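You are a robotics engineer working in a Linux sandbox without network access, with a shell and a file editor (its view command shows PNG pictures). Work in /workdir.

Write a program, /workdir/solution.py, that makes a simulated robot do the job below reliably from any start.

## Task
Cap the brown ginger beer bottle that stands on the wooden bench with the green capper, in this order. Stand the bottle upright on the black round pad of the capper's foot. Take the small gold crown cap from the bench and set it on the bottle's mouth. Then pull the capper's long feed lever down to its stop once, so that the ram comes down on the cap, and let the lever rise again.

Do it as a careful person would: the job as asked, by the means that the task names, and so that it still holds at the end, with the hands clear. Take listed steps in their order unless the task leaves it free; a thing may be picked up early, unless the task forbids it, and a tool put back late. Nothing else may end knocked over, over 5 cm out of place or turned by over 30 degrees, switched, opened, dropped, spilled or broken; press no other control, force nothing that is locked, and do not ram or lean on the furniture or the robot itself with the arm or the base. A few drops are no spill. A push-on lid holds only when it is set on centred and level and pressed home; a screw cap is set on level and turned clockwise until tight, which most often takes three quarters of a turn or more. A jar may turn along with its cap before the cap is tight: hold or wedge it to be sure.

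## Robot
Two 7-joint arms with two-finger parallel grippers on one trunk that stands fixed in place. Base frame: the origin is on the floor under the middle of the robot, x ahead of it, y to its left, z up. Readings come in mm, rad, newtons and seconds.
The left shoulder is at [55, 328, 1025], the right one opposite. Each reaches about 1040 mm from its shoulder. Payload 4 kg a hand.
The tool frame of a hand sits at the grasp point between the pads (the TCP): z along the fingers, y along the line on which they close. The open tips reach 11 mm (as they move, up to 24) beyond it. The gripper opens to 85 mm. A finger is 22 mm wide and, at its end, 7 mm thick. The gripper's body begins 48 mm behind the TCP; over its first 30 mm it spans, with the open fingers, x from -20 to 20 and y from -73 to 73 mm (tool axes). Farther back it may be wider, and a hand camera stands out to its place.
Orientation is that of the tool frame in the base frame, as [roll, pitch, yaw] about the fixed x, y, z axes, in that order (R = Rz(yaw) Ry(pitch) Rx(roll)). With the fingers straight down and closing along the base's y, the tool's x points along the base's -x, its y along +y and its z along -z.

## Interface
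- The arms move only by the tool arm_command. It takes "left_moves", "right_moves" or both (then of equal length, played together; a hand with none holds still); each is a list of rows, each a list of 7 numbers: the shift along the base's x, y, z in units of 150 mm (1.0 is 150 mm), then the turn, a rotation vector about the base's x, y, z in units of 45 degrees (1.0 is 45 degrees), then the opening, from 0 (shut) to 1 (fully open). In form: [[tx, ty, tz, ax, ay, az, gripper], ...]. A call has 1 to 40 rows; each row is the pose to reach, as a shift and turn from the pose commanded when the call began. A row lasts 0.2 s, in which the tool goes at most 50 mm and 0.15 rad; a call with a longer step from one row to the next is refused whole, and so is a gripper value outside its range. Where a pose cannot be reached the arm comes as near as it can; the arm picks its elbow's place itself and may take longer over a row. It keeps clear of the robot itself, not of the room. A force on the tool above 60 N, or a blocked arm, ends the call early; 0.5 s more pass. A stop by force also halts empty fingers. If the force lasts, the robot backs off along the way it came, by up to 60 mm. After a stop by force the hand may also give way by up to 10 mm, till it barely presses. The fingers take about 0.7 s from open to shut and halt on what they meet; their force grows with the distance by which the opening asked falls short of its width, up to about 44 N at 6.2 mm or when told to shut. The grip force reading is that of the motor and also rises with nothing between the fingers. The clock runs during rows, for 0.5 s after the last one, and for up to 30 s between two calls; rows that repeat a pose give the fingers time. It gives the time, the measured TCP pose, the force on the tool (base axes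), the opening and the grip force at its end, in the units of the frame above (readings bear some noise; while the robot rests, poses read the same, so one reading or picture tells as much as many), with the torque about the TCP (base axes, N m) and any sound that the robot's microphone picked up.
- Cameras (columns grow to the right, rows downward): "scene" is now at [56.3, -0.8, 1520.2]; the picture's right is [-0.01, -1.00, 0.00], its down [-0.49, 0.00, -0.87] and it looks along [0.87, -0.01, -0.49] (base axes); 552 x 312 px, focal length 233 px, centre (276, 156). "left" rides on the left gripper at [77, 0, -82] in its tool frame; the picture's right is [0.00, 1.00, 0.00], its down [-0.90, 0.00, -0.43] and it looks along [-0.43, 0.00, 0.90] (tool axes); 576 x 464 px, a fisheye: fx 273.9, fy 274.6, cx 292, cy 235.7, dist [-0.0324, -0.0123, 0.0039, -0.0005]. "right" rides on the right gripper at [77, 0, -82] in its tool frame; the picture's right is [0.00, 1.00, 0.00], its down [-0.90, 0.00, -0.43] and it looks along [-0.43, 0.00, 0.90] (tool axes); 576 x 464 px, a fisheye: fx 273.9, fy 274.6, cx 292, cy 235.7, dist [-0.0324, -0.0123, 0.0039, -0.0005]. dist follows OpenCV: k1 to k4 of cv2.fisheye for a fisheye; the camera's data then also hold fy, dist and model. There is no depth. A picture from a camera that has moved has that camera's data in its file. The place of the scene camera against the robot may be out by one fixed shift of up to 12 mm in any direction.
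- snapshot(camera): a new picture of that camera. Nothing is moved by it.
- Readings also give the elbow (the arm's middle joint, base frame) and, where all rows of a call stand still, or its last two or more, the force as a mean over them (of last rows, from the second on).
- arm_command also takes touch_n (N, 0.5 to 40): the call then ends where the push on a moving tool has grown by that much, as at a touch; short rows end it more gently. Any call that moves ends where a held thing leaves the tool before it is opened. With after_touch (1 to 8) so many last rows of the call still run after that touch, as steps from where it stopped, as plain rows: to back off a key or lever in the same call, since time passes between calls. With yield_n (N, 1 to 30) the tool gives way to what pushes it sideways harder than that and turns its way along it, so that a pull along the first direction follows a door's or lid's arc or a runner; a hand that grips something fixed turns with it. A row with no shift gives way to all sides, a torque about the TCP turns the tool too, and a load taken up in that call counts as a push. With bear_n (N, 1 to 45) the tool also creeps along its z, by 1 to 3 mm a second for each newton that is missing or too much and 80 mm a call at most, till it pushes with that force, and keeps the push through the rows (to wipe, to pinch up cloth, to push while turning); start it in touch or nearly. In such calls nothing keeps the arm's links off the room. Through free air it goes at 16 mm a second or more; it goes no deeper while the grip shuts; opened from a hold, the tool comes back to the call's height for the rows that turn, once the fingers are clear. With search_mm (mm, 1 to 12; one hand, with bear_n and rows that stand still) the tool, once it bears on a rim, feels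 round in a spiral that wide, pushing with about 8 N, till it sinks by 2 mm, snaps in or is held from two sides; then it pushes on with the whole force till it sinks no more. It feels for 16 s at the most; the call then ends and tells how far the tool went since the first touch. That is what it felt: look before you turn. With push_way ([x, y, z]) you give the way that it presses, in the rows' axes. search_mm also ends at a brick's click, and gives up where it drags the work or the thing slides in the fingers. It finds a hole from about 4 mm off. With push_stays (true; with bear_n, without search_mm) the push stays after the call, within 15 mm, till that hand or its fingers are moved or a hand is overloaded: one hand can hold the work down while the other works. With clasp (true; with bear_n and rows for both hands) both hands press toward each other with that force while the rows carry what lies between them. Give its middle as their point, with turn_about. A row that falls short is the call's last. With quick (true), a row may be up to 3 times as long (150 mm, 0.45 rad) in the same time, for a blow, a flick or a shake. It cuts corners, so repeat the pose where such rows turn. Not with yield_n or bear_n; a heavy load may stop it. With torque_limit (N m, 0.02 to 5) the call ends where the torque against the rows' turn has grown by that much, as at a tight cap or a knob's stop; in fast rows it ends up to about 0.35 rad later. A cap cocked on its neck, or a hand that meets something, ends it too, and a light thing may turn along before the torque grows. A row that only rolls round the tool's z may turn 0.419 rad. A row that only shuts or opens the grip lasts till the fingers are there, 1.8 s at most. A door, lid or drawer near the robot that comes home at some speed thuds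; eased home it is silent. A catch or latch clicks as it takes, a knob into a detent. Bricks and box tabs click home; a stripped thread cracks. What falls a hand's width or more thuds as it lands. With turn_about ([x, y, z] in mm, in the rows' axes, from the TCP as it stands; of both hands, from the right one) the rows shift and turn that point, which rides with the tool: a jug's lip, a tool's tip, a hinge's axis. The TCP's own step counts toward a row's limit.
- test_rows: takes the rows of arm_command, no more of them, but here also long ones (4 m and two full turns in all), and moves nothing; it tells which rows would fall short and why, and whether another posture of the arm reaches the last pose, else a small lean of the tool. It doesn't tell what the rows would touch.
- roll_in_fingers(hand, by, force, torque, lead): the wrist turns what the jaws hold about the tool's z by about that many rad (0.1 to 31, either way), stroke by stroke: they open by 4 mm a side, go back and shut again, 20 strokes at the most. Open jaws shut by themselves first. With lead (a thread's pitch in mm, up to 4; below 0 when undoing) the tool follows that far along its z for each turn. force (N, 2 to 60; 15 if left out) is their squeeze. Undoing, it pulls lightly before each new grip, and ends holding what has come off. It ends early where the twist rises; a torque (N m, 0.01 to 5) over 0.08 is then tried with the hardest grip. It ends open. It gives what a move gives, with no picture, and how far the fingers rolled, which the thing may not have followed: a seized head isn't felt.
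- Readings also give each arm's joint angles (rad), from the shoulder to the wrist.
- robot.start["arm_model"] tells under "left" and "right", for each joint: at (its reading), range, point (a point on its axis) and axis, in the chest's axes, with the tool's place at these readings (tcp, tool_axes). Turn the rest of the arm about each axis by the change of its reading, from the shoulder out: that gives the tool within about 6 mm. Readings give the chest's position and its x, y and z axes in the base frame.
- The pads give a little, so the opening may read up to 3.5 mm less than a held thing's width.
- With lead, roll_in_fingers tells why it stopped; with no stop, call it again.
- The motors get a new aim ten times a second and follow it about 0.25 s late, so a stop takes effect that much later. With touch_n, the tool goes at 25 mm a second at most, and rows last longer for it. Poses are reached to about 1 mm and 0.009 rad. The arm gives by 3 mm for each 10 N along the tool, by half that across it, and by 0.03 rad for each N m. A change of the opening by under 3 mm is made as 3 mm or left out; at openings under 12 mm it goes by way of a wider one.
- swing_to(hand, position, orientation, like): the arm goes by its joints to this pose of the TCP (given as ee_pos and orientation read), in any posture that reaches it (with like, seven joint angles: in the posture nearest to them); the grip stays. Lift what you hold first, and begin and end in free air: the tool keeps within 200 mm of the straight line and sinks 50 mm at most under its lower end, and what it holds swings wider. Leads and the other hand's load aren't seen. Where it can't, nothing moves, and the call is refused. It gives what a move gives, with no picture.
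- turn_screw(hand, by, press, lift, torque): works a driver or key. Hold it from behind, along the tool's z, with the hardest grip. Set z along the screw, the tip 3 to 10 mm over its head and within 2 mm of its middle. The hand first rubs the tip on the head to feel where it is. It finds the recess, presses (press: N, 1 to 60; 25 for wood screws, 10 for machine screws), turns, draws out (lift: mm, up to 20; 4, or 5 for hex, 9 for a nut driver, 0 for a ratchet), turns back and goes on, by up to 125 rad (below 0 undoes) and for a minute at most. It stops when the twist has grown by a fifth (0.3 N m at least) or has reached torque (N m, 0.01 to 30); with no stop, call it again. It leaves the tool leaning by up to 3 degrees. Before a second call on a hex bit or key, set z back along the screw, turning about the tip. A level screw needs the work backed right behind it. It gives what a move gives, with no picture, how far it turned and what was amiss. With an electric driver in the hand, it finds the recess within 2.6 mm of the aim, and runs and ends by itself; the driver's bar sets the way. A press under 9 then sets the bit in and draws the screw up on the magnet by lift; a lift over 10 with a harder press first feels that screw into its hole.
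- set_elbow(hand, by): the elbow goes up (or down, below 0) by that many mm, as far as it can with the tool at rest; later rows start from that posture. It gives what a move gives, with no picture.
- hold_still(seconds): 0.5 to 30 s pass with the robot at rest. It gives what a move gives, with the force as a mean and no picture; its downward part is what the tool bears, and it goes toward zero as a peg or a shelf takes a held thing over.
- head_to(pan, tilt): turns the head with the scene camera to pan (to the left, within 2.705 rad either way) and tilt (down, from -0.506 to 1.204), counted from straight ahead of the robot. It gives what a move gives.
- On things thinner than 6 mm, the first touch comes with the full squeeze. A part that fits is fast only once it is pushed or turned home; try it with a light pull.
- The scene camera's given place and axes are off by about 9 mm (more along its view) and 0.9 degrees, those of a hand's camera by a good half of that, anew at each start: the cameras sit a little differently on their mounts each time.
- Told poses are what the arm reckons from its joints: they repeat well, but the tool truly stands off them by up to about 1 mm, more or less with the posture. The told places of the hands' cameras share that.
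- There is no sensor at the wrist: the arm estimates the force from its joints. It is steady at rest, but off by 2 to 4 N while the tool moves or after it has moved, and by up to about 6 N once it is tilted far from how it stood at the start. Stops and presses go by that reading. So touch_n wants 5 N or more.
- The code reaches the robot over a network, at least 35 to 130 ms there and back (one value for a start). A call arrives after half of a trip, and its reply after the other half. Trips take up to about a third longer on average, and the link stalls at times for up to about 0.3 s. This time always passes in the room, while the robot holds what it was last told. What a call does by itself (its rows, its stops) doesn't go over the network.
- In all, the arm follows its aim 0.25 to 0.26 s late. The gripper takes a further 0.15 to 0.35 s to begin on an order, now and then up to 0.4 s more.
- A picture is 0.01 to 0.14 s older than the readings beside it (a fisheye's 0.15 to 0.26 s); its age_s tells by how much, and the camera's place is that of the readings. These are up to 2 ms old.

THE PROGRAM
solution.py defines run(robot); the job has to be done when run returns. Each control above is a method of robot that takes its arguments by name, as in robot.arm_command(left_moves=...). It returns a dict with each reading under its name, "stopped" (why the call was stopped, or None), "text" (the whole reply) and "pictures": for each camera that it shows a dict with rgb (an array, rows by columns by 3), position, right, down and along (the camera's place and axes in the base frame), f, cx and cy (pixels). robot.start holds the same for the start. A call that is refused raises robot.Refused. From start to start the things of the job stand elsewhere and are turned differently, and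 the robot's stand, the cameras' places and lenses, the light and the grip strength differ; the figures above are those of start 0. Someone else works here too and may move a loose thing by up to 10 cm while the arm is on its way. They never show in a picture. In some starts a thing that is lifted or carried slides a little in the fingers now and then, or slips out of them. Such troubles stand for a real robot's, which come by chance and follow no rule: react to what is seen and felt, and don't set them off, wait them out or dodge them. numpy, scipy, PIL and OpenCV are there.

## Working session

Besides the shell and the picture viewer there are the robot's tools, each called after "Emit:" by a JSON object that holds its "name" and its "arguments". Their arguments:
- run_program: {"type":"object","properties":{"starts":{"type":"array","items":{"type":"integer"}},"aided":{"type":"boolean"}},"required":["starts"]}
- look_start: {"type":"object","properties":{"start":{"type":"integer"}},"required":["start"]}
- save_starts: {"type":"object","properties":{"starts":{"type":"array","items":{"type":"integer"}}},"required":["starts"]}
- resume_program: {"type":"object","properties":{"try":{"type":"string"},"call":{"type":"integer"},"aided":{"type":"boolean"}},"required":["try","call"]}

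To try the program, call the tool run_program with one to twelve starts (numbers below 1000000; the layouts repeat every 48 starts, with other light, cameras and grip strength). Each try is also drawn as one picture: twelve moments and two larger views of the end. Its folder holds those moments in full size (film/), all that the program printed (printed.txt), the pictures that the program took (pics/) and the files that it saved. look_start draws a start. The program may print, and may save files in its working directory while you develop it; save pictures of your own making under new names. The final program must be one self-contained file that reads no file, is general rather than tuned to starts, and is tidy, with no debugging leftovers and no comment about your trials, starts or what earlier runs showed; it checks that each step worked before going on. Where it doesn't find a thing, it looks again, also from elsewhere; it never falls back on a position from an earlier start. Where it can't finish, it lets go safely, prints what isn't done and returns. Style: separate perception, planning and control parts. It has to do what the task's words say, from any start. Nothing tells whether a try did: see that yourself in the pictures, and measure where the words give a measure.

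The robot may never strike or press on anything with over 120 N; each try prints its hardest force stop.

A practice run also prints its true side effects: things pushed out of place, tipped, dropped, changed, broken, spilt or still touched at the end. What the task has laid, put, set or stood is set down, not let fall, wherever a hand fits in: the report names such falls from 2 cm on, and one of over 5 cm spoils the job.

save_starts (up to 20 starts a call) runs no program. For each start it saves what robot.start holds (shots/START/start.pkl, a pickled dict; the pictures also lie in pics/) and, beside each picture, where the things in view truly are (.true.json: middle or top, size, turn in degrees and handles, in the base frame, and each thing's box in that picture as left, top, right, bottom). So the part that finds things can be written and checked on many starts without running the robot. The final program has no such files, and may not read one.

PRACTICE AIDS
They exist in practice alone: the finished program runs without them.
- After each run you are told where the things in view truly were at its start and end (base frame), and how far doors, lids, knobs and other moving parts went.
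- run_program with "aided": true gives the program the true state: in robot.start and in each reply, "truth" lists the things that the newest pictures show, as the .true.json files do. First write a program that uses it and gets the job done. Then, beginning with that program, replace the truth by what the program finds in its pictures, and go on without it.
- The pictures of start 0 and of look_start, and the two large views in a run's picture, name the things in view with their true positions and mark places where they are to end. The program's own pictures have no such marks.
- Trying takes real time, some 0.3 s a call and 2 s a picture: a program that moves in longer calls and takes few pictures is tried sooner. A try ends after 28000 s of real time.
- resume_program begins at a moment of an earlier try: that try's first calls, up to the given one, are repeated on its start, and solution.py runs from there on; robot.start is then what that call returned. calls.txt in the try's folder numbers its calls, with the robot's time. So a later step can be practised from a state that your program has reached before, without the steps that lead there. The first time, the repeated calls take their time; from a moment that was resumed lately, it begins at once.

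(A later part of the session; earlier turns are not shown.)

View /workdir/pics/mont0.png

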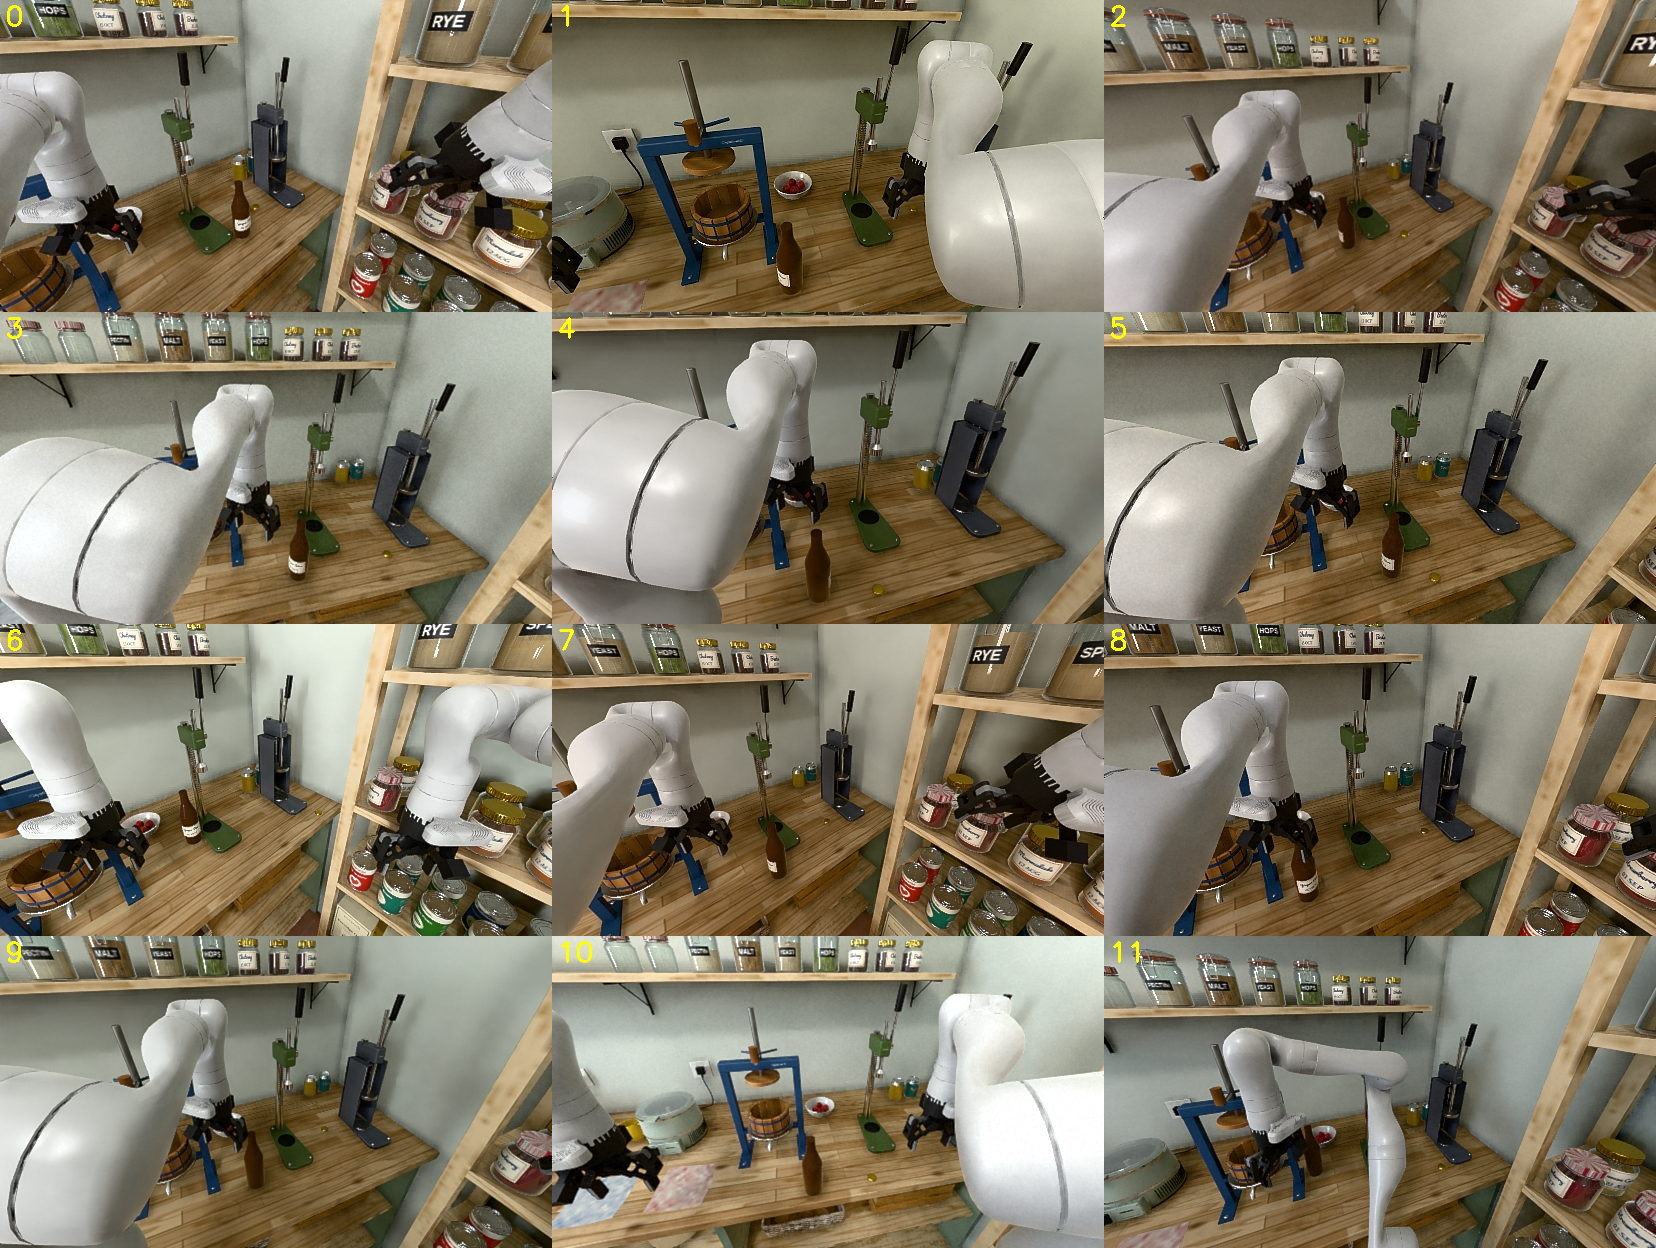

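View /workdir/pics/mont1.png

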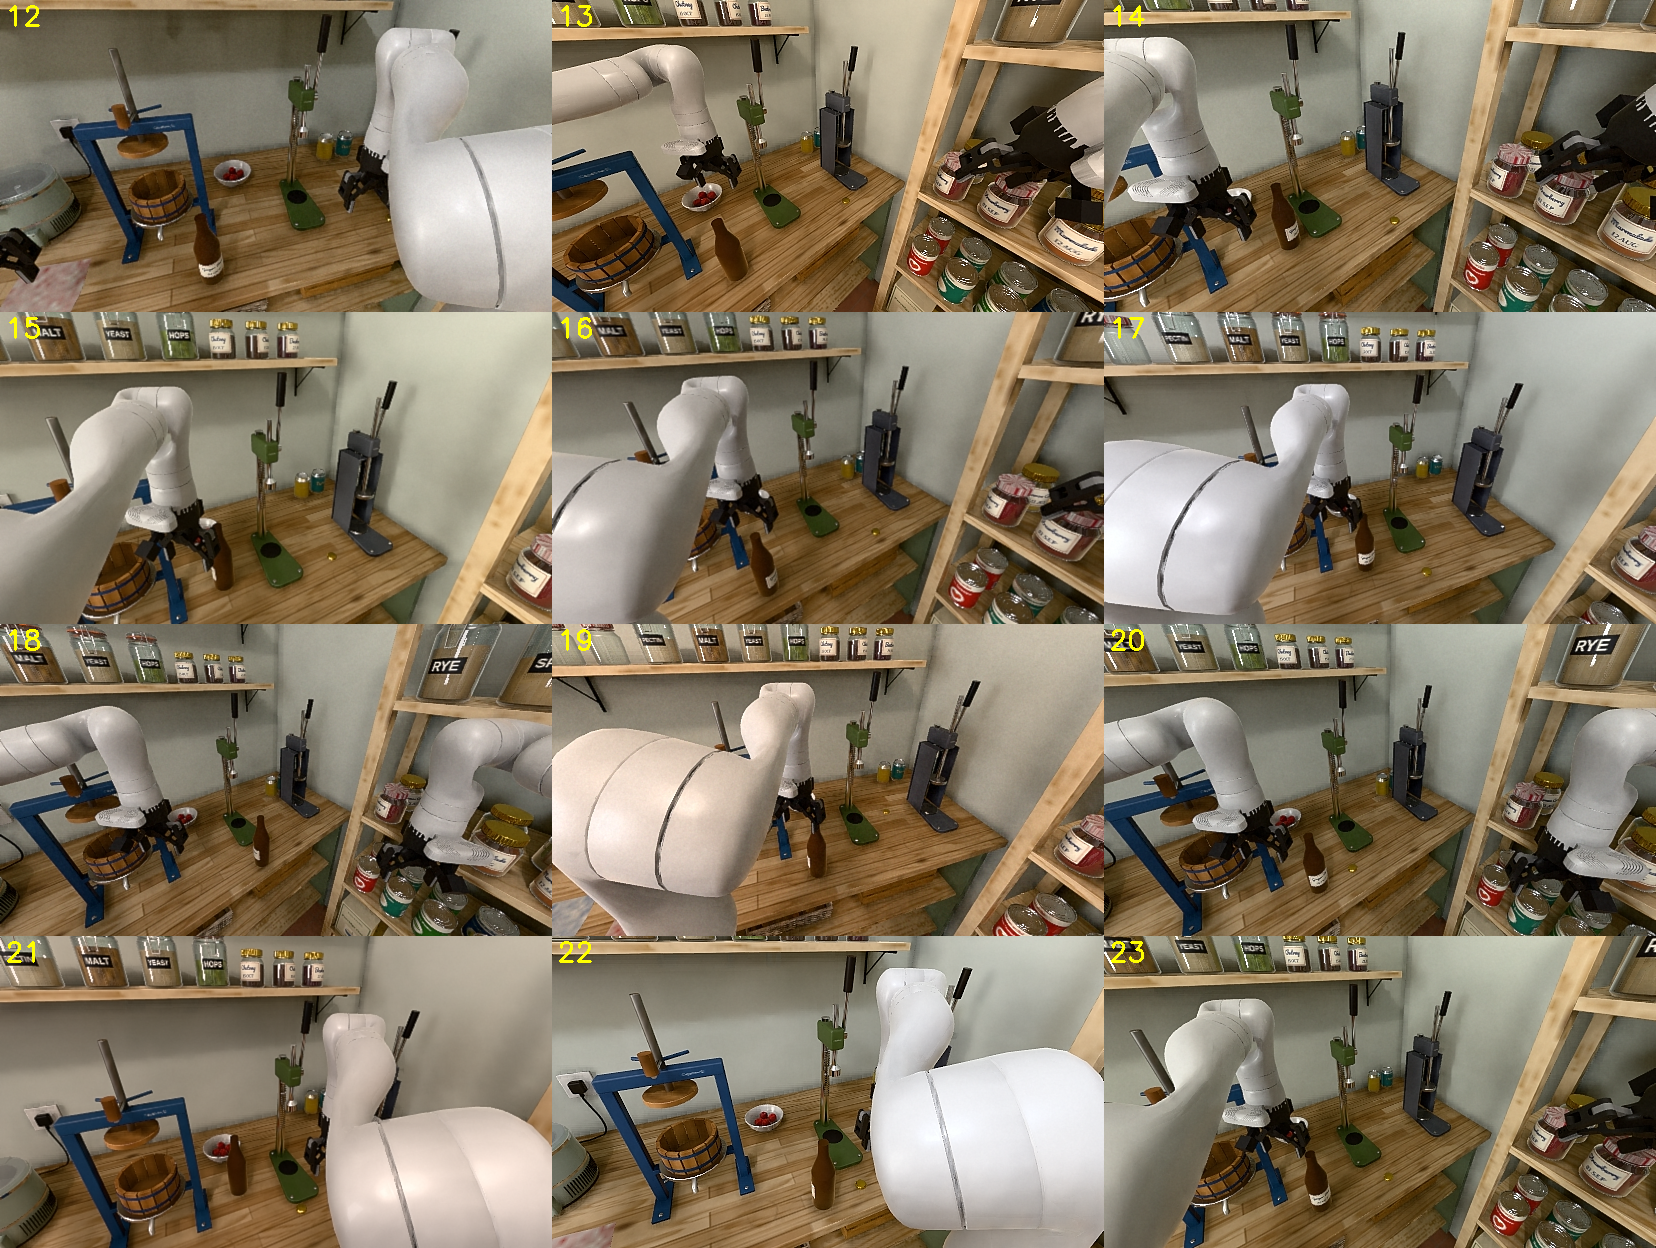

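View /workdir/pics/mont2.png

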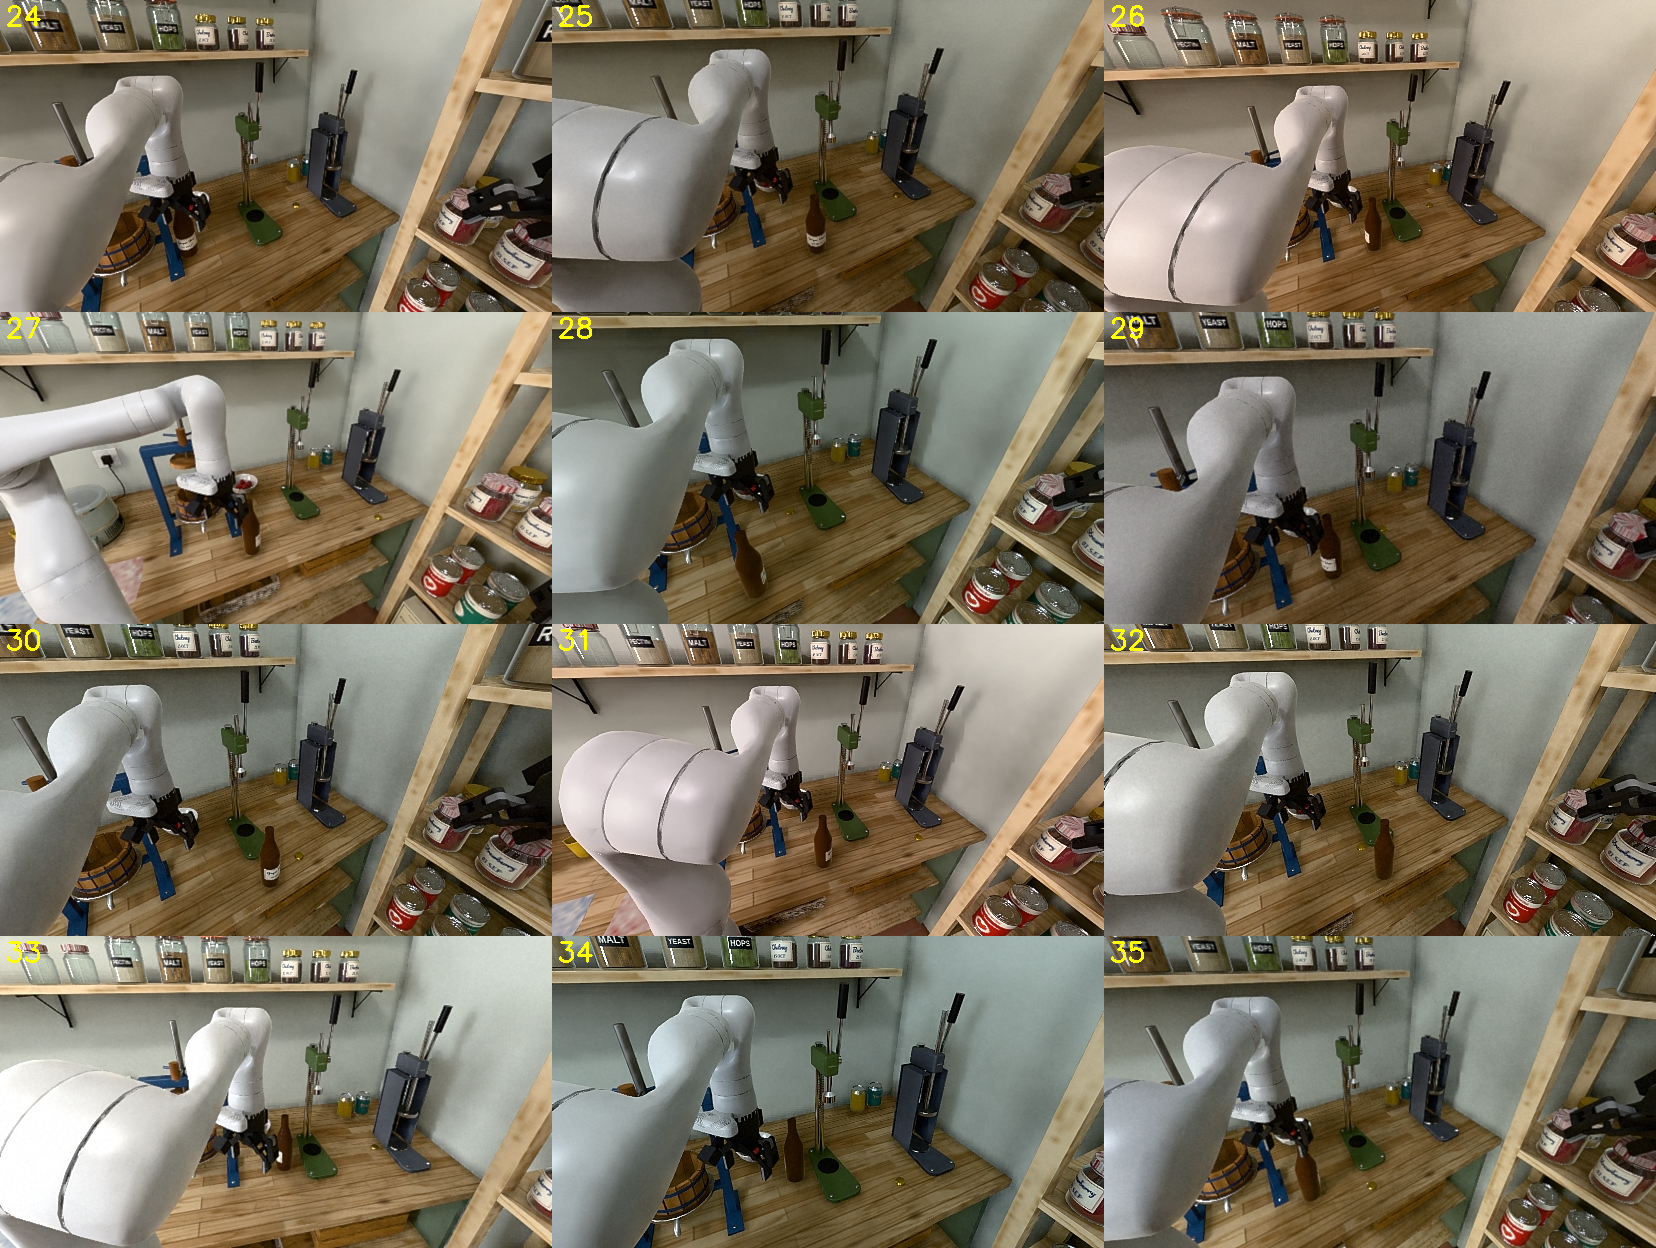

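```bash
cd /workdir; cat > tab2.py <<'E'
import json,pickle,numpy as np,collections
allt=collections.defaultdict(list)
for s in range(36):
    d=pickle.load(open(f'shots/{s}/start.pkl','rb'))
    th=json.load(open(f'shots/{s}/pics/000_scene.true.json'))['things']
    T={t['name']:t for t in th}
    f=T['bottle capper foot']; a=np.radians(f['yaw']+90); o=np.array(f['top'][:2]+[0])
    R=np.array([[np.cos(a),-np.sin(a),0],[np.sin(a),np.cos(a),0],[0,0,1]])
    rm=lambda p: np.round(R.T@(np.array(p)-o)).astype(int)
    print(s,'robot',rm([0,0,0])[:2],round(-np.degrees(a)),'bot',rm(T['ginger beer bottle']['centre'])[:2],'cap',rm(T['crown cap']['centre'])[:2],'L',rm(d['left_ee_pos']),'R',rm(d['right_ee_pos']),'Lel',rm(d['left_elbow']),'Rel',rm(d['right_elbow']))
    for t in th:
        if t['name'] in('ginger beer bottle','crown cap',"left ginger beer bottle's neck"): continue
        p=rm(t.get('centre',t.get('top')))
        allt[t['name']].append((tuple(int(v) for v in p),t.get('size'),[rm(h).tolist() for h in t.get('handles',[])],rm(t['pivot']).tolist() if 'pivot' in t else None))
for n,l in allt.items():
    u=[]
    for e in l:
        for x in u:
            if np.abs(np.array(x[0][0])-e[0]).max()<4: x[1]+=1;break
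        else: u.append([e,1])
    print(n); 
    for x in u: print('    ',x)
E
python3 tab2.py
```

```text
0 robot [-641  280] -45 bot [-128  -87] cap [ -64 -204] L [-139  253 1129] R [-565 -159 1286] Lel [-434  363 1426] Rel [-969 -106 1407]
1 robot [-590  330] 0 bot [-179  271] cap [ -28 -188] L [-217  666 1129] R [-216   -5 1129] Lel [-508  549 1430] Rel [-485  158 1412]
2 robot [-641  280] -45 bot [-95 120] cap [-174  -86] L [-139  253 1129] R [-565 -159 1286] Lel [-433  363 1426] Rel [-969 -106 1407]
3 robot [-690  280] -45 bot [-176  121] cap [-175 -205] L [-188  253 1129] R [-615 -160 1286] Lel [-483  363 1426] Rel [-1018  -106  1407]
4 robot [-641  280] -45 bot [-204  225] cap [-240   78] L [-139  253 1130] R [-565 -160 1286] Lel [-433  363 1426] Rel [-969 -106 1407]
5 robot [-641  280] -45 bot [-174  105] cap [-238   -3] L [-139  253 1129] R [-566 -160 1286] Lel [-433  363 1426] Rel [-969 -106 1407]
6 robot [-690  330] -45 bot [ 3 76] cap [-233 -385] L [-189  302 1129] R [-615 -110 1129] Lel [-208  611 1380] Rel [-886   50 1446]
7 robot [-690  280] -45 bot [-195   83] cap [ -95 -210] L [-189  253 1129] R [-614 -159 1285] Lel [-483  363 1426] Rel [-1017  -107  1407]
8 robot [-690  280] -45 bot [-128  220] cap [ -62 -235] L [-189  253 1129] R [-615 -159 1286] Lel [-483  363 1426] Rel [-1018  -106  1407]
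9 robot [-641  280] -45 bot [-123  171] cap [  10 -191] L [-139  253 1129] R [-566 -160 1286] Lel [-434  362 1426] Rel [-969 -106 1407]
10 robot [-690  330] 0 bot [-230  286] cap [-229   87] L [-317  665 1130] R [-316   -5 1130] Lel [-609  549 1430] Rel [-585  157 1413]
11 robot [-690  280] 45 bot [  1 243] cap [-160 -239] L [-663  782 1129] R [-189  307 1130] Lel [-968  712 1406] Rel [-148   11 1342]
12 robot [-640  280] 0 bot [-202  304] cap [-160 -268] L [-266  615 1130] R [-266  -55 1130] Lel [-559  500 1430] Rel [-534  107 1413]
13 robot [-641  280] -45 bot [-177  209] cap [-185 -228] L [ -50  165 1129] R [-566 -160 1286] Lel [-156  457 1390] Rel [-969 -106 1407]
14 robot [-690  280] -45 bot [-90 111] cap [-233 -183] L [-189  254 1129] R [-615 -159 1286] Lel [-483  363 1426] Rel [-1018  -106  1407]
15 robot [-641  280] -45 bot [-42 170] cap [-103 -176] L [-139  253 1129] R [-565 -160 1287] Lel [-433  363 1426] Rel [-969 -106 1407]
16 robot [-690  280] -45 bot [-215  255] cap [-214 -153] L [-189  253 1129] R [-615 -159 1286] Lel [-483  363 1426] Rel [-1018  -105  1407]
17 robot [-641  280] -45 bot [-125  179] cap [-219    0] L [-139  253 1129] R [-566 -159 1286] Lel [-433  363 1426] Rel [-969 -106 1407]
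18 robot [-690  330] -45 bot [-229   24] cap [-145  -66] L [-189  303 1129] R [-615 -110 1129] Lel [-208  611 1380] Rel [-886   50 1446]
19 robot [-690  280] -45 bot [-185  211] cap [  15 -163] L [-189  253 1129] R [-615 -159 1286] Lel [-483  363 1426] Rel [-1018  -106  1407]
20 robot [-690  330] -45 bot [-176  196] cap [-185   79] L [-189  302 1129] R [-615 -110 1129] Lel [-208  611 1380] Rel [-886   50 1446]
21 robot [-590  330] 0 bot [ -9 184] cap [-152   28] L [-216  665 1130] R [-216   -5 1129] Lel [-508  549 1430] Rel [-485  157 1413]
22 robot [-640  330] 0 bot [-210  120] cap [-204    1] L [-266  666 1130] R [-266   -4 1129] Lel [-558  549 1430] Rel [-535  157 1413]
23 robot [-641  280] -45 bot [-177  202] cap [-214  -18] L [-140  253 1129] R [-565 -160 1286] Lel [-433  363 1426] Rel [-969 -106 1407]
24 robot [-641  280] -45 bot [-23 255] cap [ -16 -186] L [-139  253 1129] R [-566 -160 1286] Lel [-433  363 1426] Rel [-969 -106 1407]
25 robot [-641  280] -45 bot [-188  140] cap [-113 -253] L [-139  253 1129] R [-566 -160 1286] Lel [-433  363 1426] Rel [-969 -106 1407]
26 robot [-641  280] -45 bot [-102  141] cap [   8 -168] L [-140  253 1129] R [-566 -160 1286] Lel [-433  363 1426] Rel [-969 -106 1407]
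27 robot [-740  380] -45 bot [-182  267] cap [-237 -260] L [-239  353 1129] R [-714 -121 1130] Lel [-258  661 1380] Rel [-1010  -163  1341]
28 robot [-641  280] -45 bot [-215  286] cap [  6 110] L [-140  253 1129] R [-566 -160 1286] Lel [-434  363 1426] Rel [-969 -106 1407]
29 robot [-641  280] -45 bot [-65 157] cap [ 25 -67] L [-140  253 1129] R [-566 -159 1286] Lel [-433  363 1426] Rel [-969 -106 1407]
30 robot [-641  280] -45 bot [-223   29] cap [-204 -103] L [-139  253 1129] R [-566 -160 1286] Lel [-433  363 1426] Rel [-969 -106 1407]
31 robot [-641  280] -45 bot [-178  164] cap [-202 -235] L [-139  254 1130] R [-566 -160 1286] Lel [-433  363 1426] Rel [-969 -107 1407]
32 robot [-641  280] -45 bot [-235   57] cap [-111   77] L [-140  254 1129] R [-565 -159 1286] Lel [-433  363 1426] Rel [-968 -107 1407]
33 robot [-740  280] -45 bot [-46 122] cap [ -21 -259] L [-238  253 1130] R [-665 -160 1286] Lel [-532  364 1426] Rel [-1068  -106  1407]
34 robot [-641  280] -45 bot [ 16 108] cap [-143 -184] L [-140  253 1129] R [-566 -160 1286] Lel [-434  363 1426] Rel [-969 -106 1407]
35 robot [-641  280] -45 bot [-119  218] cap [-194   46] L [-140  253 1129] R [-566 -159 1286] Lel [-433  363 1426] Rel [-969 -106 1407]
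bottle capper foot
     [((0, 0, 923), [68.0, 68.0], [], None), 36]
bottle capper lever
     [((3, -33, 1378), None, [[-5, -33, 1435]], [18, -33, 1277]), 36]
jam jar
     [((-602, -245, 1209), [72.0, 72.0, 98.0], [], None), 30]
     [((-502, -246, 1209), [72.0, 72.0, 98.0], [], None), 30]
     [((-707, -249, 1209), [72.0, 72.0, 98.0], [], None), 30]
     [((-609, -351, 1209), [72.0, 72.0, 98.0], [], None), 26]
     [((-508, -349, 1209), [72.0, 72.0, 98.0], [], None), 30]
     [((-710, -349, 1209), [72.0, 72.0, 98.0], [], None), 29]
     [((-811, -245, 1209), [72.0, 72.0, 98.0], [], None), 10]
     [((-812, -349, 1209), [72.0, 72.0, 98.0], [], None), 8]
fruit press plate
     [((-41, 410, 1250), None, [], None), 36]
storage jar
     [((-518, -263, 1550), [92.0, 92.0, 140.0], [], None), 11]
     [((-646, -268, 1550), [92.0, 92.0, 140.0], [], None), 3]
capper ram
     [((0, 0, 1232), None, [], None), 27]
strawberry
     [((155, 200, 925), [32.0, 30.0, 28.0], [], None), 19]
     [((175, 224, 923), [32.0, 30.0, 28.0], [], None), 8]
     [((178, 173, 924), [32.0, 30.0, 28.0], [], None), 2]
gingham jar cover
     [((-142, 697, 906), None, [], None), 5]
     [((-142, 937, 905), None, [], None), 5]
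fruit press crank
     [((-88, 410, 1312), None, [[-115, 410, 1324]], [-40, 410, 1280]), 29]
ice cream maker lid
     [((107, 800, 1073), None, [[6, 800, 1072]], [207, 800, 1071]), 5]
ice cream paddle
     [((110, 800, 1010), None, [], [110, 800, 1005]), 3]
can crusher ram
     [((-40, -340, 1166), None, [], None), 4]
ice cream maker
     [((106, 800, 986), [200.0, 208.0, 162.0], [], None), 4]
food tin
     [((-504, -246, 895), [74.0, 74.0, 110.0], [], None), 8]
     [((-606, -245, 895), [74.0, 74.0, 110.0], [], None), 5]
     [((-704, -249, 895), [74.0, 74.0, 110.0], [], None), 4]
     [((-504, -351, 895), [74.0, 74.0, 110.0], [], None), 1]
     [((-810, -245, 895), [74.0, 74.0, 110.0], [], None), 2]
berry bowl
     [((179, 200, 926), [140.0, 136.0, 41.0], [], None), 9]
ice cream maker switch
     [((-3, 832, 940), None, [[-9, 832, 929]], [2, 832, 939]), 2]
can crusher lever
     [((-36, -373, 1346), None, [[-44, -373, 1403]], [-22, -373, 1245]), 1]
```

```bash
cd /workdir; python3 - <<'E'
import pickle,numpy as np,cv2
ims=[]
for s,(x,y) in [(1,(270,20)),(4,(280,10)),(12,(260,10)),(28,(220,10))]:
    d=pickle.load(open(f'shots/{s}/start.pkl','rb'))
    im=d['pictures']['scene']['rgb'][:,:,::-1][y:y+240,x:x+110]
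    ims.append(cv2.resize(im,None,fx=4,fy=4,interpolation=cv2.INTER_CUBIC))
cv2.imwrite('pics/a.png',np.hstack(ims))
ims=[]
for s in (1,21,13,11,10,8):
    d=pickle.load(open(f'shots/{s}/start.pkl','rb'))
    ims.append(d['pictures']['left' if s in(13,8) else 'right']['rgb'][:,:,::-1])
cv2.imwrite('pics/b.png',np.vstack([np.hstack(ims[:3]),np.hstack(ims[3:])]))
E
```

```text
(no output)
```

View /workdir/pics/a.png

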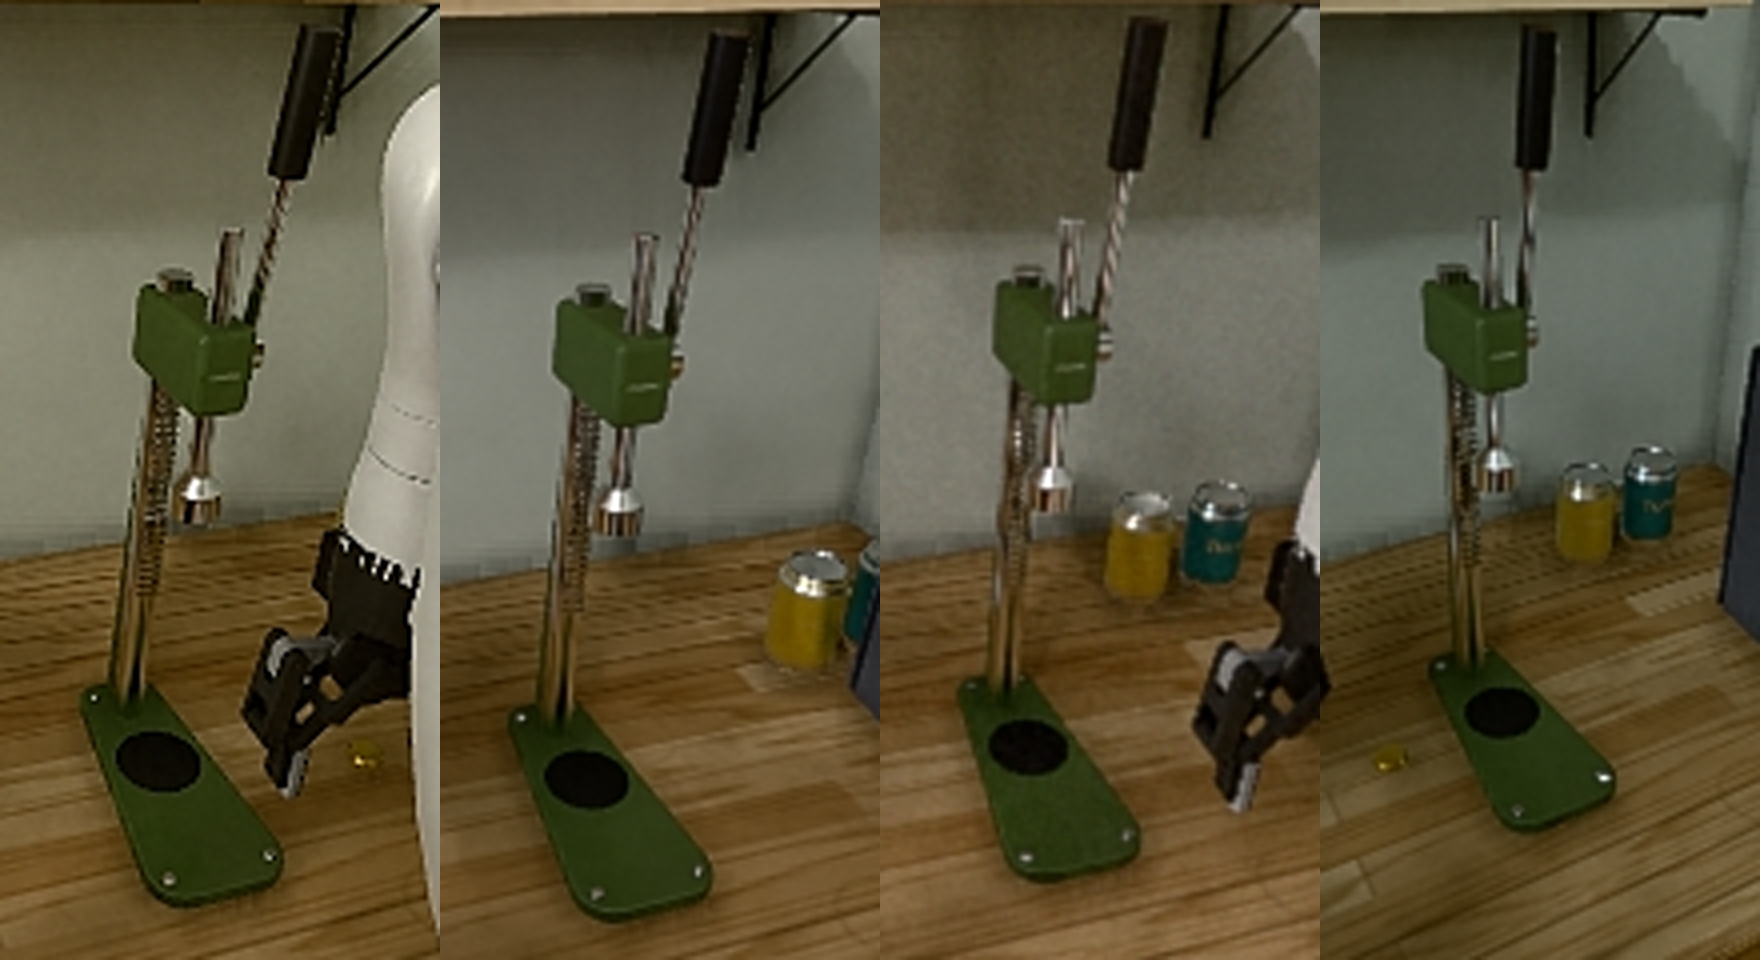

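View /workdir/pics/b.png

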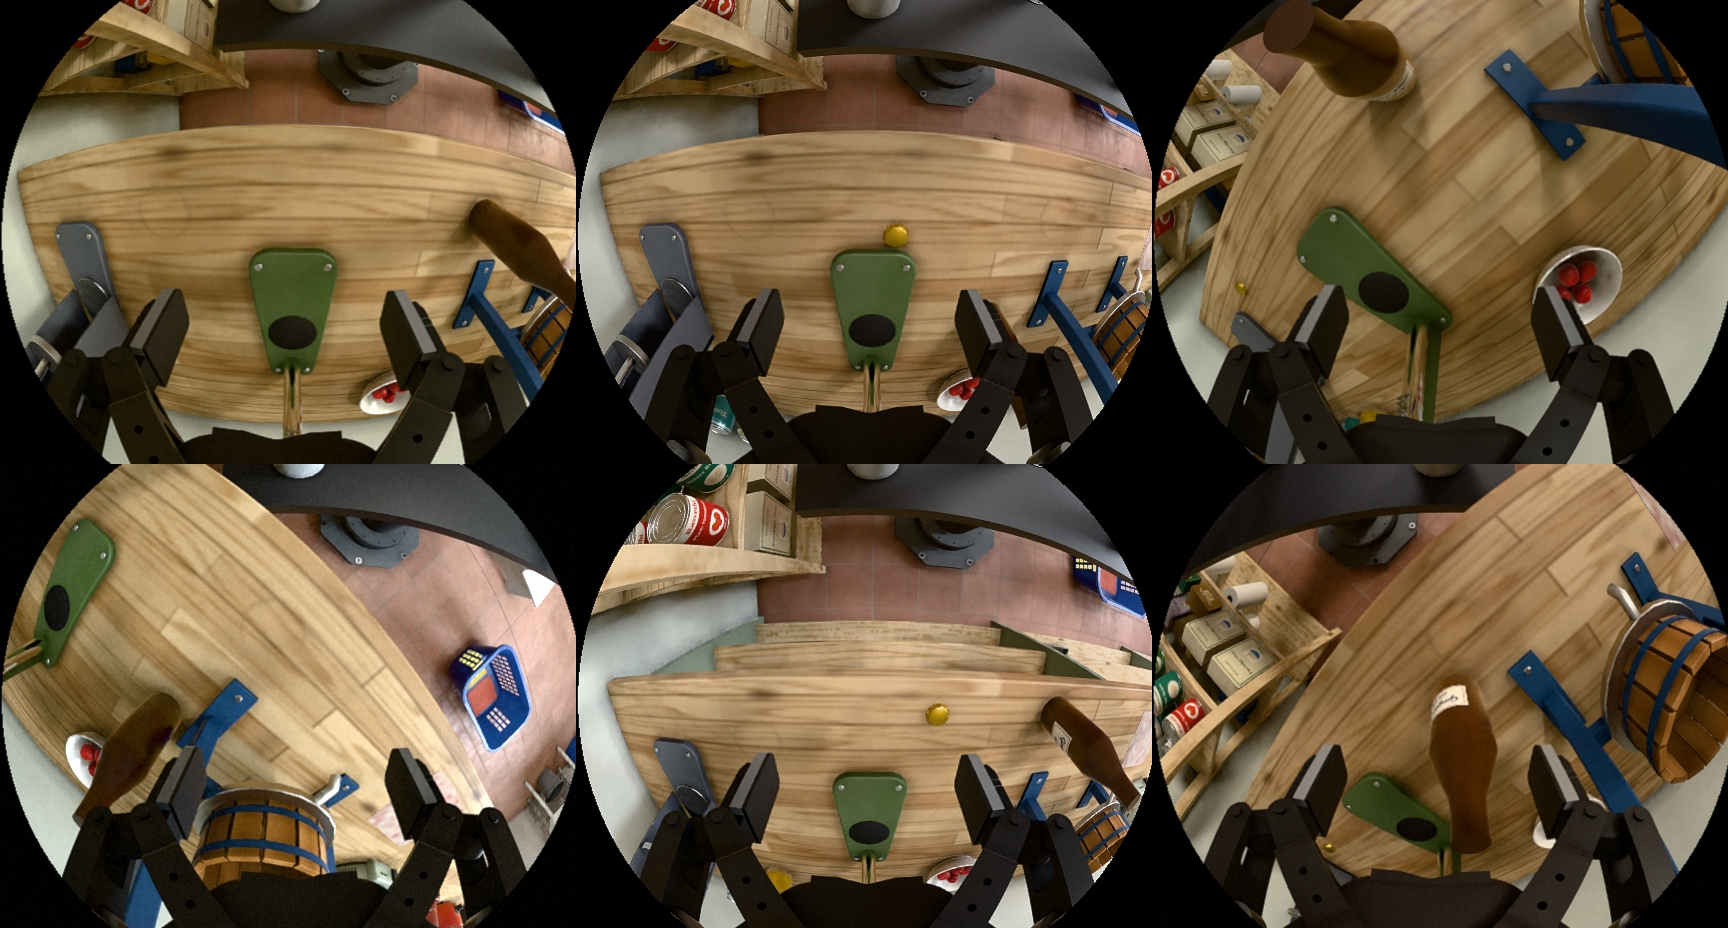

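```bash
cd /workdir; cat > k0.py <<'E'
import pickle,numpy as np
from scipy.spatial.transform import Rotation as Rot
np.set_printoptions(precision=3,suppress=True,linewidth=150)
for s in (0,11,6):
  d=pickle.load(open(f'shots/{s}/start.pkl','rb'))
  for h in('left','right'):
    m=d['arm_model'][h]
    P=np.array(m['point']);A=np.array(m['axis']);q=np.array(m['at']);t=np.array(m['tcp']);X=np.array(m['tool_axes'])
    for i in range(7):
        R=Rot.from_rotvec(-q[i]*A[i]/np.linalg.norm(A[i])).as_matrix()
        P[i+1:]=(P[i+1:]-P[i])@R.T+P[i];A[i+1:]=A[i+1:]@R.T;t=R@(t-P[i])+P[i];X=X@R.T
    print(s,h,q);print(np.hstack([P,A]));print(t,X.ravel())
E
python3 k0.py; python3 - <<'E'
import pickle
for s in range(36):
    d=pickle.load(open(f'/workdir/shots/{s}/start.pkl','rb'))
    print(s,d['left_joint angles'],d['right_joint angles'],d['pictures']['scene']['f'],d['pictures']['left']['f'],d['pictures']['left']['cx'],d['pictures']['right']['f'],d['pictures']['left']['rgb'].shape,d['pictures']['scene']['rgb'].shape)
E
```

```text
0 left [-1.873 -0.294 -1.417  1.568 -0.291  1.618 -2.692]
[[  60.     330.    -128.4      0.       0.      -1.   ]
 [  59.993  335.345   -0.      -0.       1.       0.   ]
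 [  60.024  341.777  210.392   -0.      -0.       1.   ]
 [  60.018  335.349  420.726   -0.       1.       0.   ]
 [  59.922  328.929  629.201   -0.      -0.       1.   ]
 [  59.97   328.838  735.092    0.       1.      -0.   ]
 [  59.95   328.619  902.492   -0.       0.       1.   ]]
[  59.921  328.637 1044.592] [-1. -0. -0.  0. -1.  0. -0.  0.  1.]
0 right [ 1.428 -0.438  0.511  1.452  0.51   1.637  2.376]
[[  60.    -330.    -128.4      0.       0.       1.   ]
 [  59.96  -335.36     0.      -0.       1.       0.   ]
 [  59.986 -341.795  210.388   -0.       0.      -1.   ]
 [  59.981 -335.392  420.754   -0.       1.      -0.   ]
 [  60.021 -328.95   629.171   -0.      -0.      -1.   ]
 [  60.062 -328.781  735.112   -0.       1.      -0.   ]
 [  60.086 -328.68   902.507   -0.      -0.      -1.   ]]
[  60.067 -328.666 1044.616] [-1. -0.  0.  0. -1.  0.  0.  0.  1.]
11 left [ 1.794 -0.452  1.241  1.621  0.43   1.667  2.598]
[[  60.     330.    -128.4      0.       0.      -1.   ]
 [  60.018  335.337    0.       0.       1.       0.   ]
 [  59.976  341.707  210.382   -0.       0.       1.   ]
 [  60.025  335.291  420.789    0.       1.       0.   ]
 [  60.061  328.933  629.168   -0.      -0.       1.   ]
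 [  59.987  328.766  735.16     0.       1.      -0.   ]
 [  60.032  328.609  902.66    -0.      -0.       1.   ]]
[  60.018  328.578 1044.76 ] [-1.  0. -0. -0. -1. -0. -0. -0.  1.]
11 right [ 2.041 -0.73   1.048  1.617  0.654  1.875  2.237]
[[  60.    -330.    -128.4      0.       0.       1.   ]
 [  59.966 -335.366    0.      -0.       1.       0.   ]
 [  59.979 -341.791  210.354   -0.      -0.      -1.   ]
 [  59.943 -335.349  420.708    0.       1.       0.   ]
 [  59.875 -329.045  629.102    0.      -0.      -1.   ]
 [  59.91  -328.819  735.083   -0.       1.      -0.   ]
 [  59.928 -328.596  902.483    0.       0.      -1.   ]]
[  59.962 -328.558 1044.584] [-1.  0. -0. -0. -1. -0. -0. -0.  1.]
6 left [ 1.904 -0.579  1.16   1.622  0.539  1.747  2.433]
[[  60.     330.    -128.4      0.       0.      -1.   ]
 [  60.032  335.408    0.       0.       1.       0.   ]
 [  59.973  341.745  210.445   -0.      -0.       1.   ]
 [  59.972  335.398  420.761    0.       1.       0.   ]
 [  59.957  328.913  629.162   -0.      -0.       1.   ]
 [  59.949  328.767  735.182    0.       1.       0.   ]
 [  60.013  328.547  902.683   -0.      -0.       1.   ]]
[  59.992  328.556 1044.684] [-1.  0. -0. -0. -1. -0. -0. -0.  1.]
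6 right [ 0.195 -0.004 -0.034  1.596 -0.001  1.549  2.913]
[[  60.    -330.    -128.4      0.       0.       1.   ]
 [  59.953 -335.393    0.      -0.       1.       0.   ]
 [  59.986 -341.749  210.402   -0.      -0.      -1.   ]
 [  59.991 -335.414  420.804   -0.       1.       0.   ]
 [  60.015 -329.002  629.262   -0.       0.      -1.   ]
 [  60.042 -328.862  735.188   -0.       1.       0.   ]
 [  60.071 -328.685  902.689   -0.       0.      -1.   ]]
[  60.104 -328.699 1044.689] [-1. -0.  0.  0. -1. -0.  0. -0.  1.]
0 [-1.873, -0.293, -1.417, 1.569, -0.291, 1.618, -2.691] [1.428, -0.438, 0.511, 1.452, 0.51, 1.637, 2.375] 233.3 273.9 292.0 273.9 (464, 576, 3) (312, 552, 3)
1 [-1.861, -0.257, -1.456, 1.567, -0.255, 1.604, -2.742] [-1.915, -0.386, -1.332, 1.569, -0.375, 1.66, -2.576] 248.7 273.9 292.0 273.9 (464, 576, 3) (312, 552, 3)
2 [-1.873, -0.293, -1.415, 1.567, -0.291, 1.62, -2.693] [1.428, -0.438, 0.511, 1.452, 0.51, 1.637, 2.377] 189.1 273.9 292.0 273.9 (464, 576, 3) (312, 552, 3)
3 [-1.874, -0.293, -1.417, 1.567, -0.291, 1.618, -2.691] [1.428, -0.438, 0.513, 1.452, 0.51, 1.637, 2.377] 217.0 273.9 292.0 273.9 (464, 576, 3) (312, 552, 3)
4 [-1.873, -0.293, -1.415, 1.567, -0.291, 1.618, -2.693] [1.428, -0.438, 0.513, 1.452, 0.51, 1.637, 2.377] 250.5 273.9 292.0 273.9 (464, 576, 3) (312, 552, 3)
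5 [-1.873, -0.293, -1.415, 1.569, -0.29, 1.618, -2.691] [1.428, -0.438, 0.513, 1.452, 0.51, 1.637, 2.379] 230.2 273.9 292.0 273.9 (464, 576, 3) (312, 552, 3)
6 [1.904, -0.579, 1.161, 1.621, 0.539, 1.747, 2.433] [0.195, -0.003, -0.033, 1.597, -0.002, 1.55, 2.913] 218.4 273.9 292.0 273.9 (464, 576, 3) (312, 552, 3)
7 [-1.873, -0.295, -1.417, 1.567, -0.291, 1.618, -2.691] [1.429, -0.438, 0.513, 1.454, 0.511, 1.635, 2.379] 204.4 273.9 292.0 273.9 (464, 576, 3) (312, 552, 3)
8 [-1.873, -0.293, -1.417, 1.567, -0.29, 1.618, -2.691] [1.428, -0.438, 0.513, 1.452, 0.51, 1.635, 2.377] 251.1 273.9 292.0 273.9 (464, 576, 3) (312, 552, 3)
9 [-1.871, -0.295, -1.415, 1.567, -0.29, 1.616, -2.695] [1.428, -0.438, 0.513, 1.452, 0.51, 1.637, 2.377] 209.5 273.9 292.0 273.9 (464, 576, 3) (312, 552, 3)
10 [-1.861, -0.255, -1.457, 1.567, -0.255, 1.606, -2.74] [-1.915, -0.382, -1.332, 1.567, -0.377, 1.66, -2.574] 207.3 273.9 292.0 273.9 (464, 576, 3) (312, 552, 3)
11 [1.794, -0.452, 1.241, 1.621, 0.431, 1.667, 2.597] [2.04, -0.731, 1.047, 1.616, 0.654, 1.874, 2.238] 195.6 273.9 292.0 273.9 (464, 576, 3) (312, 552, 3)
12 [-1.859, -0.253, -1.456, 1.566, -0.255, 1.604, -2.742] [-1.915, -0.384, -1.332, 1.567, -0.375, 1.66, -2.576] 244.7 273.9 292.0 273.9 (464, 576, 3) (312, 552, 3)
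13 [-0.674, 0.536, -1.225, 1.204, 0.506, 1.717, 2.719] [1.428, -0.438, 0.511, 1.452, 0.511, 1.637, 2.377] 206.7 273.9 292.0 273.9 (464, 576, 3) (312, 552, 3)
14 [-1.874, -0.293, -1.415, 1.569, -0.29, 1.62, -2.691] [1.428, -0.438, 0.511, 1.452, 0.51, 1.637, 2.377] 250.4 273.9 292.0 273.9 (464, 576, 3) (312, 552, 3)
15 [-1.873, -0.293, -1.417, 1.567, -0.29, 1.618, -2.691] [1.428, -0.44, 0.511, 1.452, 0.511, 1.635, 2.375] 241.1 273.9 292.0 273.9 (464, 576, 3) (312, 552, 3)
16 [-1.874, -0.293, -1.417, 1.569, -0.291, 1.62, -2.691] [1.428, -0.438, 0.513, 1.45, 0.51, 1.637, 2.377] 216.5 273.9 292.0 273.9 (464, 576, 3) (312, 552, 3)
17 [-1.874, -0.293, -1.417, 1.569, -0.29, 1.618, -2.691] [1.428, -0.438, 0.513, 1.452, 0.51, 1.637, 2.377] 205.9 273.9 292.0 273.9 (464, 576, 3) (312, 552, 3)
18 [1.904, -0.579, 1.162, 1.62, 0.536, 1.749, 2.435] [0.195, -0.003, -0.035, 1.597, 0.0, 1.55, 2.913] 187.7 273.9 292.0 273.9 (464, 576, 3) (312, 552, 3)
19 [-1.873, -0.293, -1.417, 1.567, -0.291, 1.618, -2.691] [1.428, -0.438, 0.511, 1.452, 0.51, 1.637, 2.377] 207.0 273.9 292.0 273.9 (464, 576, 3) (312, 552, 3)
20 [1.902, -0.579, 1.161, 1.62, 0.536, 1.747, 2.435] [0.195, -0.003, -0.033, 1.595, 0.0, 1.55, 2.913] 211.6 273.9 292.0 273.9 (464, 576, 3) (312, 552, 3)
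21 [-1.861, -0.255, -1.456, 1.567, -0.255, 1.604, -2.742] [-1.915, -0.384, -1.332, 1.569, -0.375, 1.66, -2.576] 227.6 273.9 292.0 273.9 (464, 576, 3) (312, 552, 3)
22 [-1.861, -0.257, -1.456, 1.567, -0.251, 1.602, -2.74] [-1.915, -0.384, -1.33, 1.569, -0.379, 1.662, -2.573] 251.1 273.9 292.0 273.9 (464, 576, 3) (312, 552, 3)
23 [-1.874, -0.293, -1.417, 1.567, -0.291, 1.618, -2.691] [1.428, -0.438, 0.513, 1.452, 0.51, 1.637, 2.377] 209.7 273.9 292.0 273.9 (464, 576, 3) (312, 552, 3)
24 [-1.873, -0.293, -1.417, 1.569, -0.288, 1.616, -2.691] [1.428, -0.438, 0.513, 1.452, 0.51, 1.637, 2.377] 218.6 273.9 292.0 273.9 (464, 576, 3) (312, 552, 3)
25 [-1.873, -0.293, -1.417, 1.569, -0.29, 1.618, -2.691] [1.428, -0.438, 0.513, 1.452, 0.51, 1.637, 2.377] 212.4 273.9 292.0 273.9 (464, 576, 3) (312, 552, 3)
26 [-1.873, -0.291, -1.417, 1.567, -0.29, 1.618, -2.693] [1.428, -0.438, 0.513, 1.452, 0.51, 1.637, 2.377] 195.0 273.9 292.0 273.9 (464, 576, 3) (312, 552, 3)
27 [1.902, -0.581, 1.162, 1.62, 0.538, 1.749, 2.435] [2.04, -0.733, 1.047, 1.618, 0.651, 1.874, 2.238] 210.2 273.9 292.0 273.9 (464, 576, 3) (312, 552, 3)
28 [-1.873, -0.293, -1.417, 1.569, -0.291, 1.618, -2.691] [1.428, -0.438, 0.513, 1.452, 0.51, 1.637, 2.377] 228.9 273.9 292.0 273.9 (464, 576, 3) (312, 552, 3)
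29 [-1.873, -0.293, -1.417, 1.567, -0.291, 1.618, -2.691] [1.428, -0.438, 0.513, 1.452, 0.51, 1.637, 2.377] 239.8 273.9 292.0 273.9 (464, 576, 3) (312, 552, 3)
30 [-1.874, -0.293, -1.417, 1.567, -0.291, 1.618, -2.691] [1.429, -0.438, 0.511, 1.452, 0.51, 1.637, 2.377] 218.2 273.9 292.0 273.9 (464, 576, 3) (312, 552, 3)
31 [-1.873, -0.293, -1.415, 1.567, -0.29, 1.62, -2.693] [1.429, -0.44, 0.515, 1.452, 0.508, 1.637, 2.379] 193.8 273.9 292.0 273.9 (464, 576, 3) (312, 552, 3)
32 [-1.874, -0.293, -1.415, 1.567, -0.29, 1.62, -2.691] [1.429, -0.438, 0.511, 1.452, 0.51, 1.637, 2.375] 214.7 273.9 292.0 273.9 (464, 576, 3) (312, 552, 3)
33 [-1.874, -0.291, -1.415, 1.567, -0.29, 1.618, -2.691] [1.428, -0.438, 0.513, 1.452, 0.51, 1.637, 2.377] 233.9 273.9 292.0 273.9 (464, 576, 3) (312, 552, 3)
34 [-1.873, -0.293, -1.417, 1.569, -0.291, 1.618, -2.691] [1.428, -0.438, 0.513, 1.452, 0.51, 1.637, 2.377] 257.4 273.9 292.0 273.9 (464, 576, 3) (312, 552, 3)
35 [-1.874, -0.293, -1.417, 1.569, -0.291, 1.618, -2.691] [1.428, -0.438, 0.513, 1.452, 0.51, 1.637, 2.377] 222.4 273.9 292.0 273.9 (464, 576, 3) (312, 552, 3)
```

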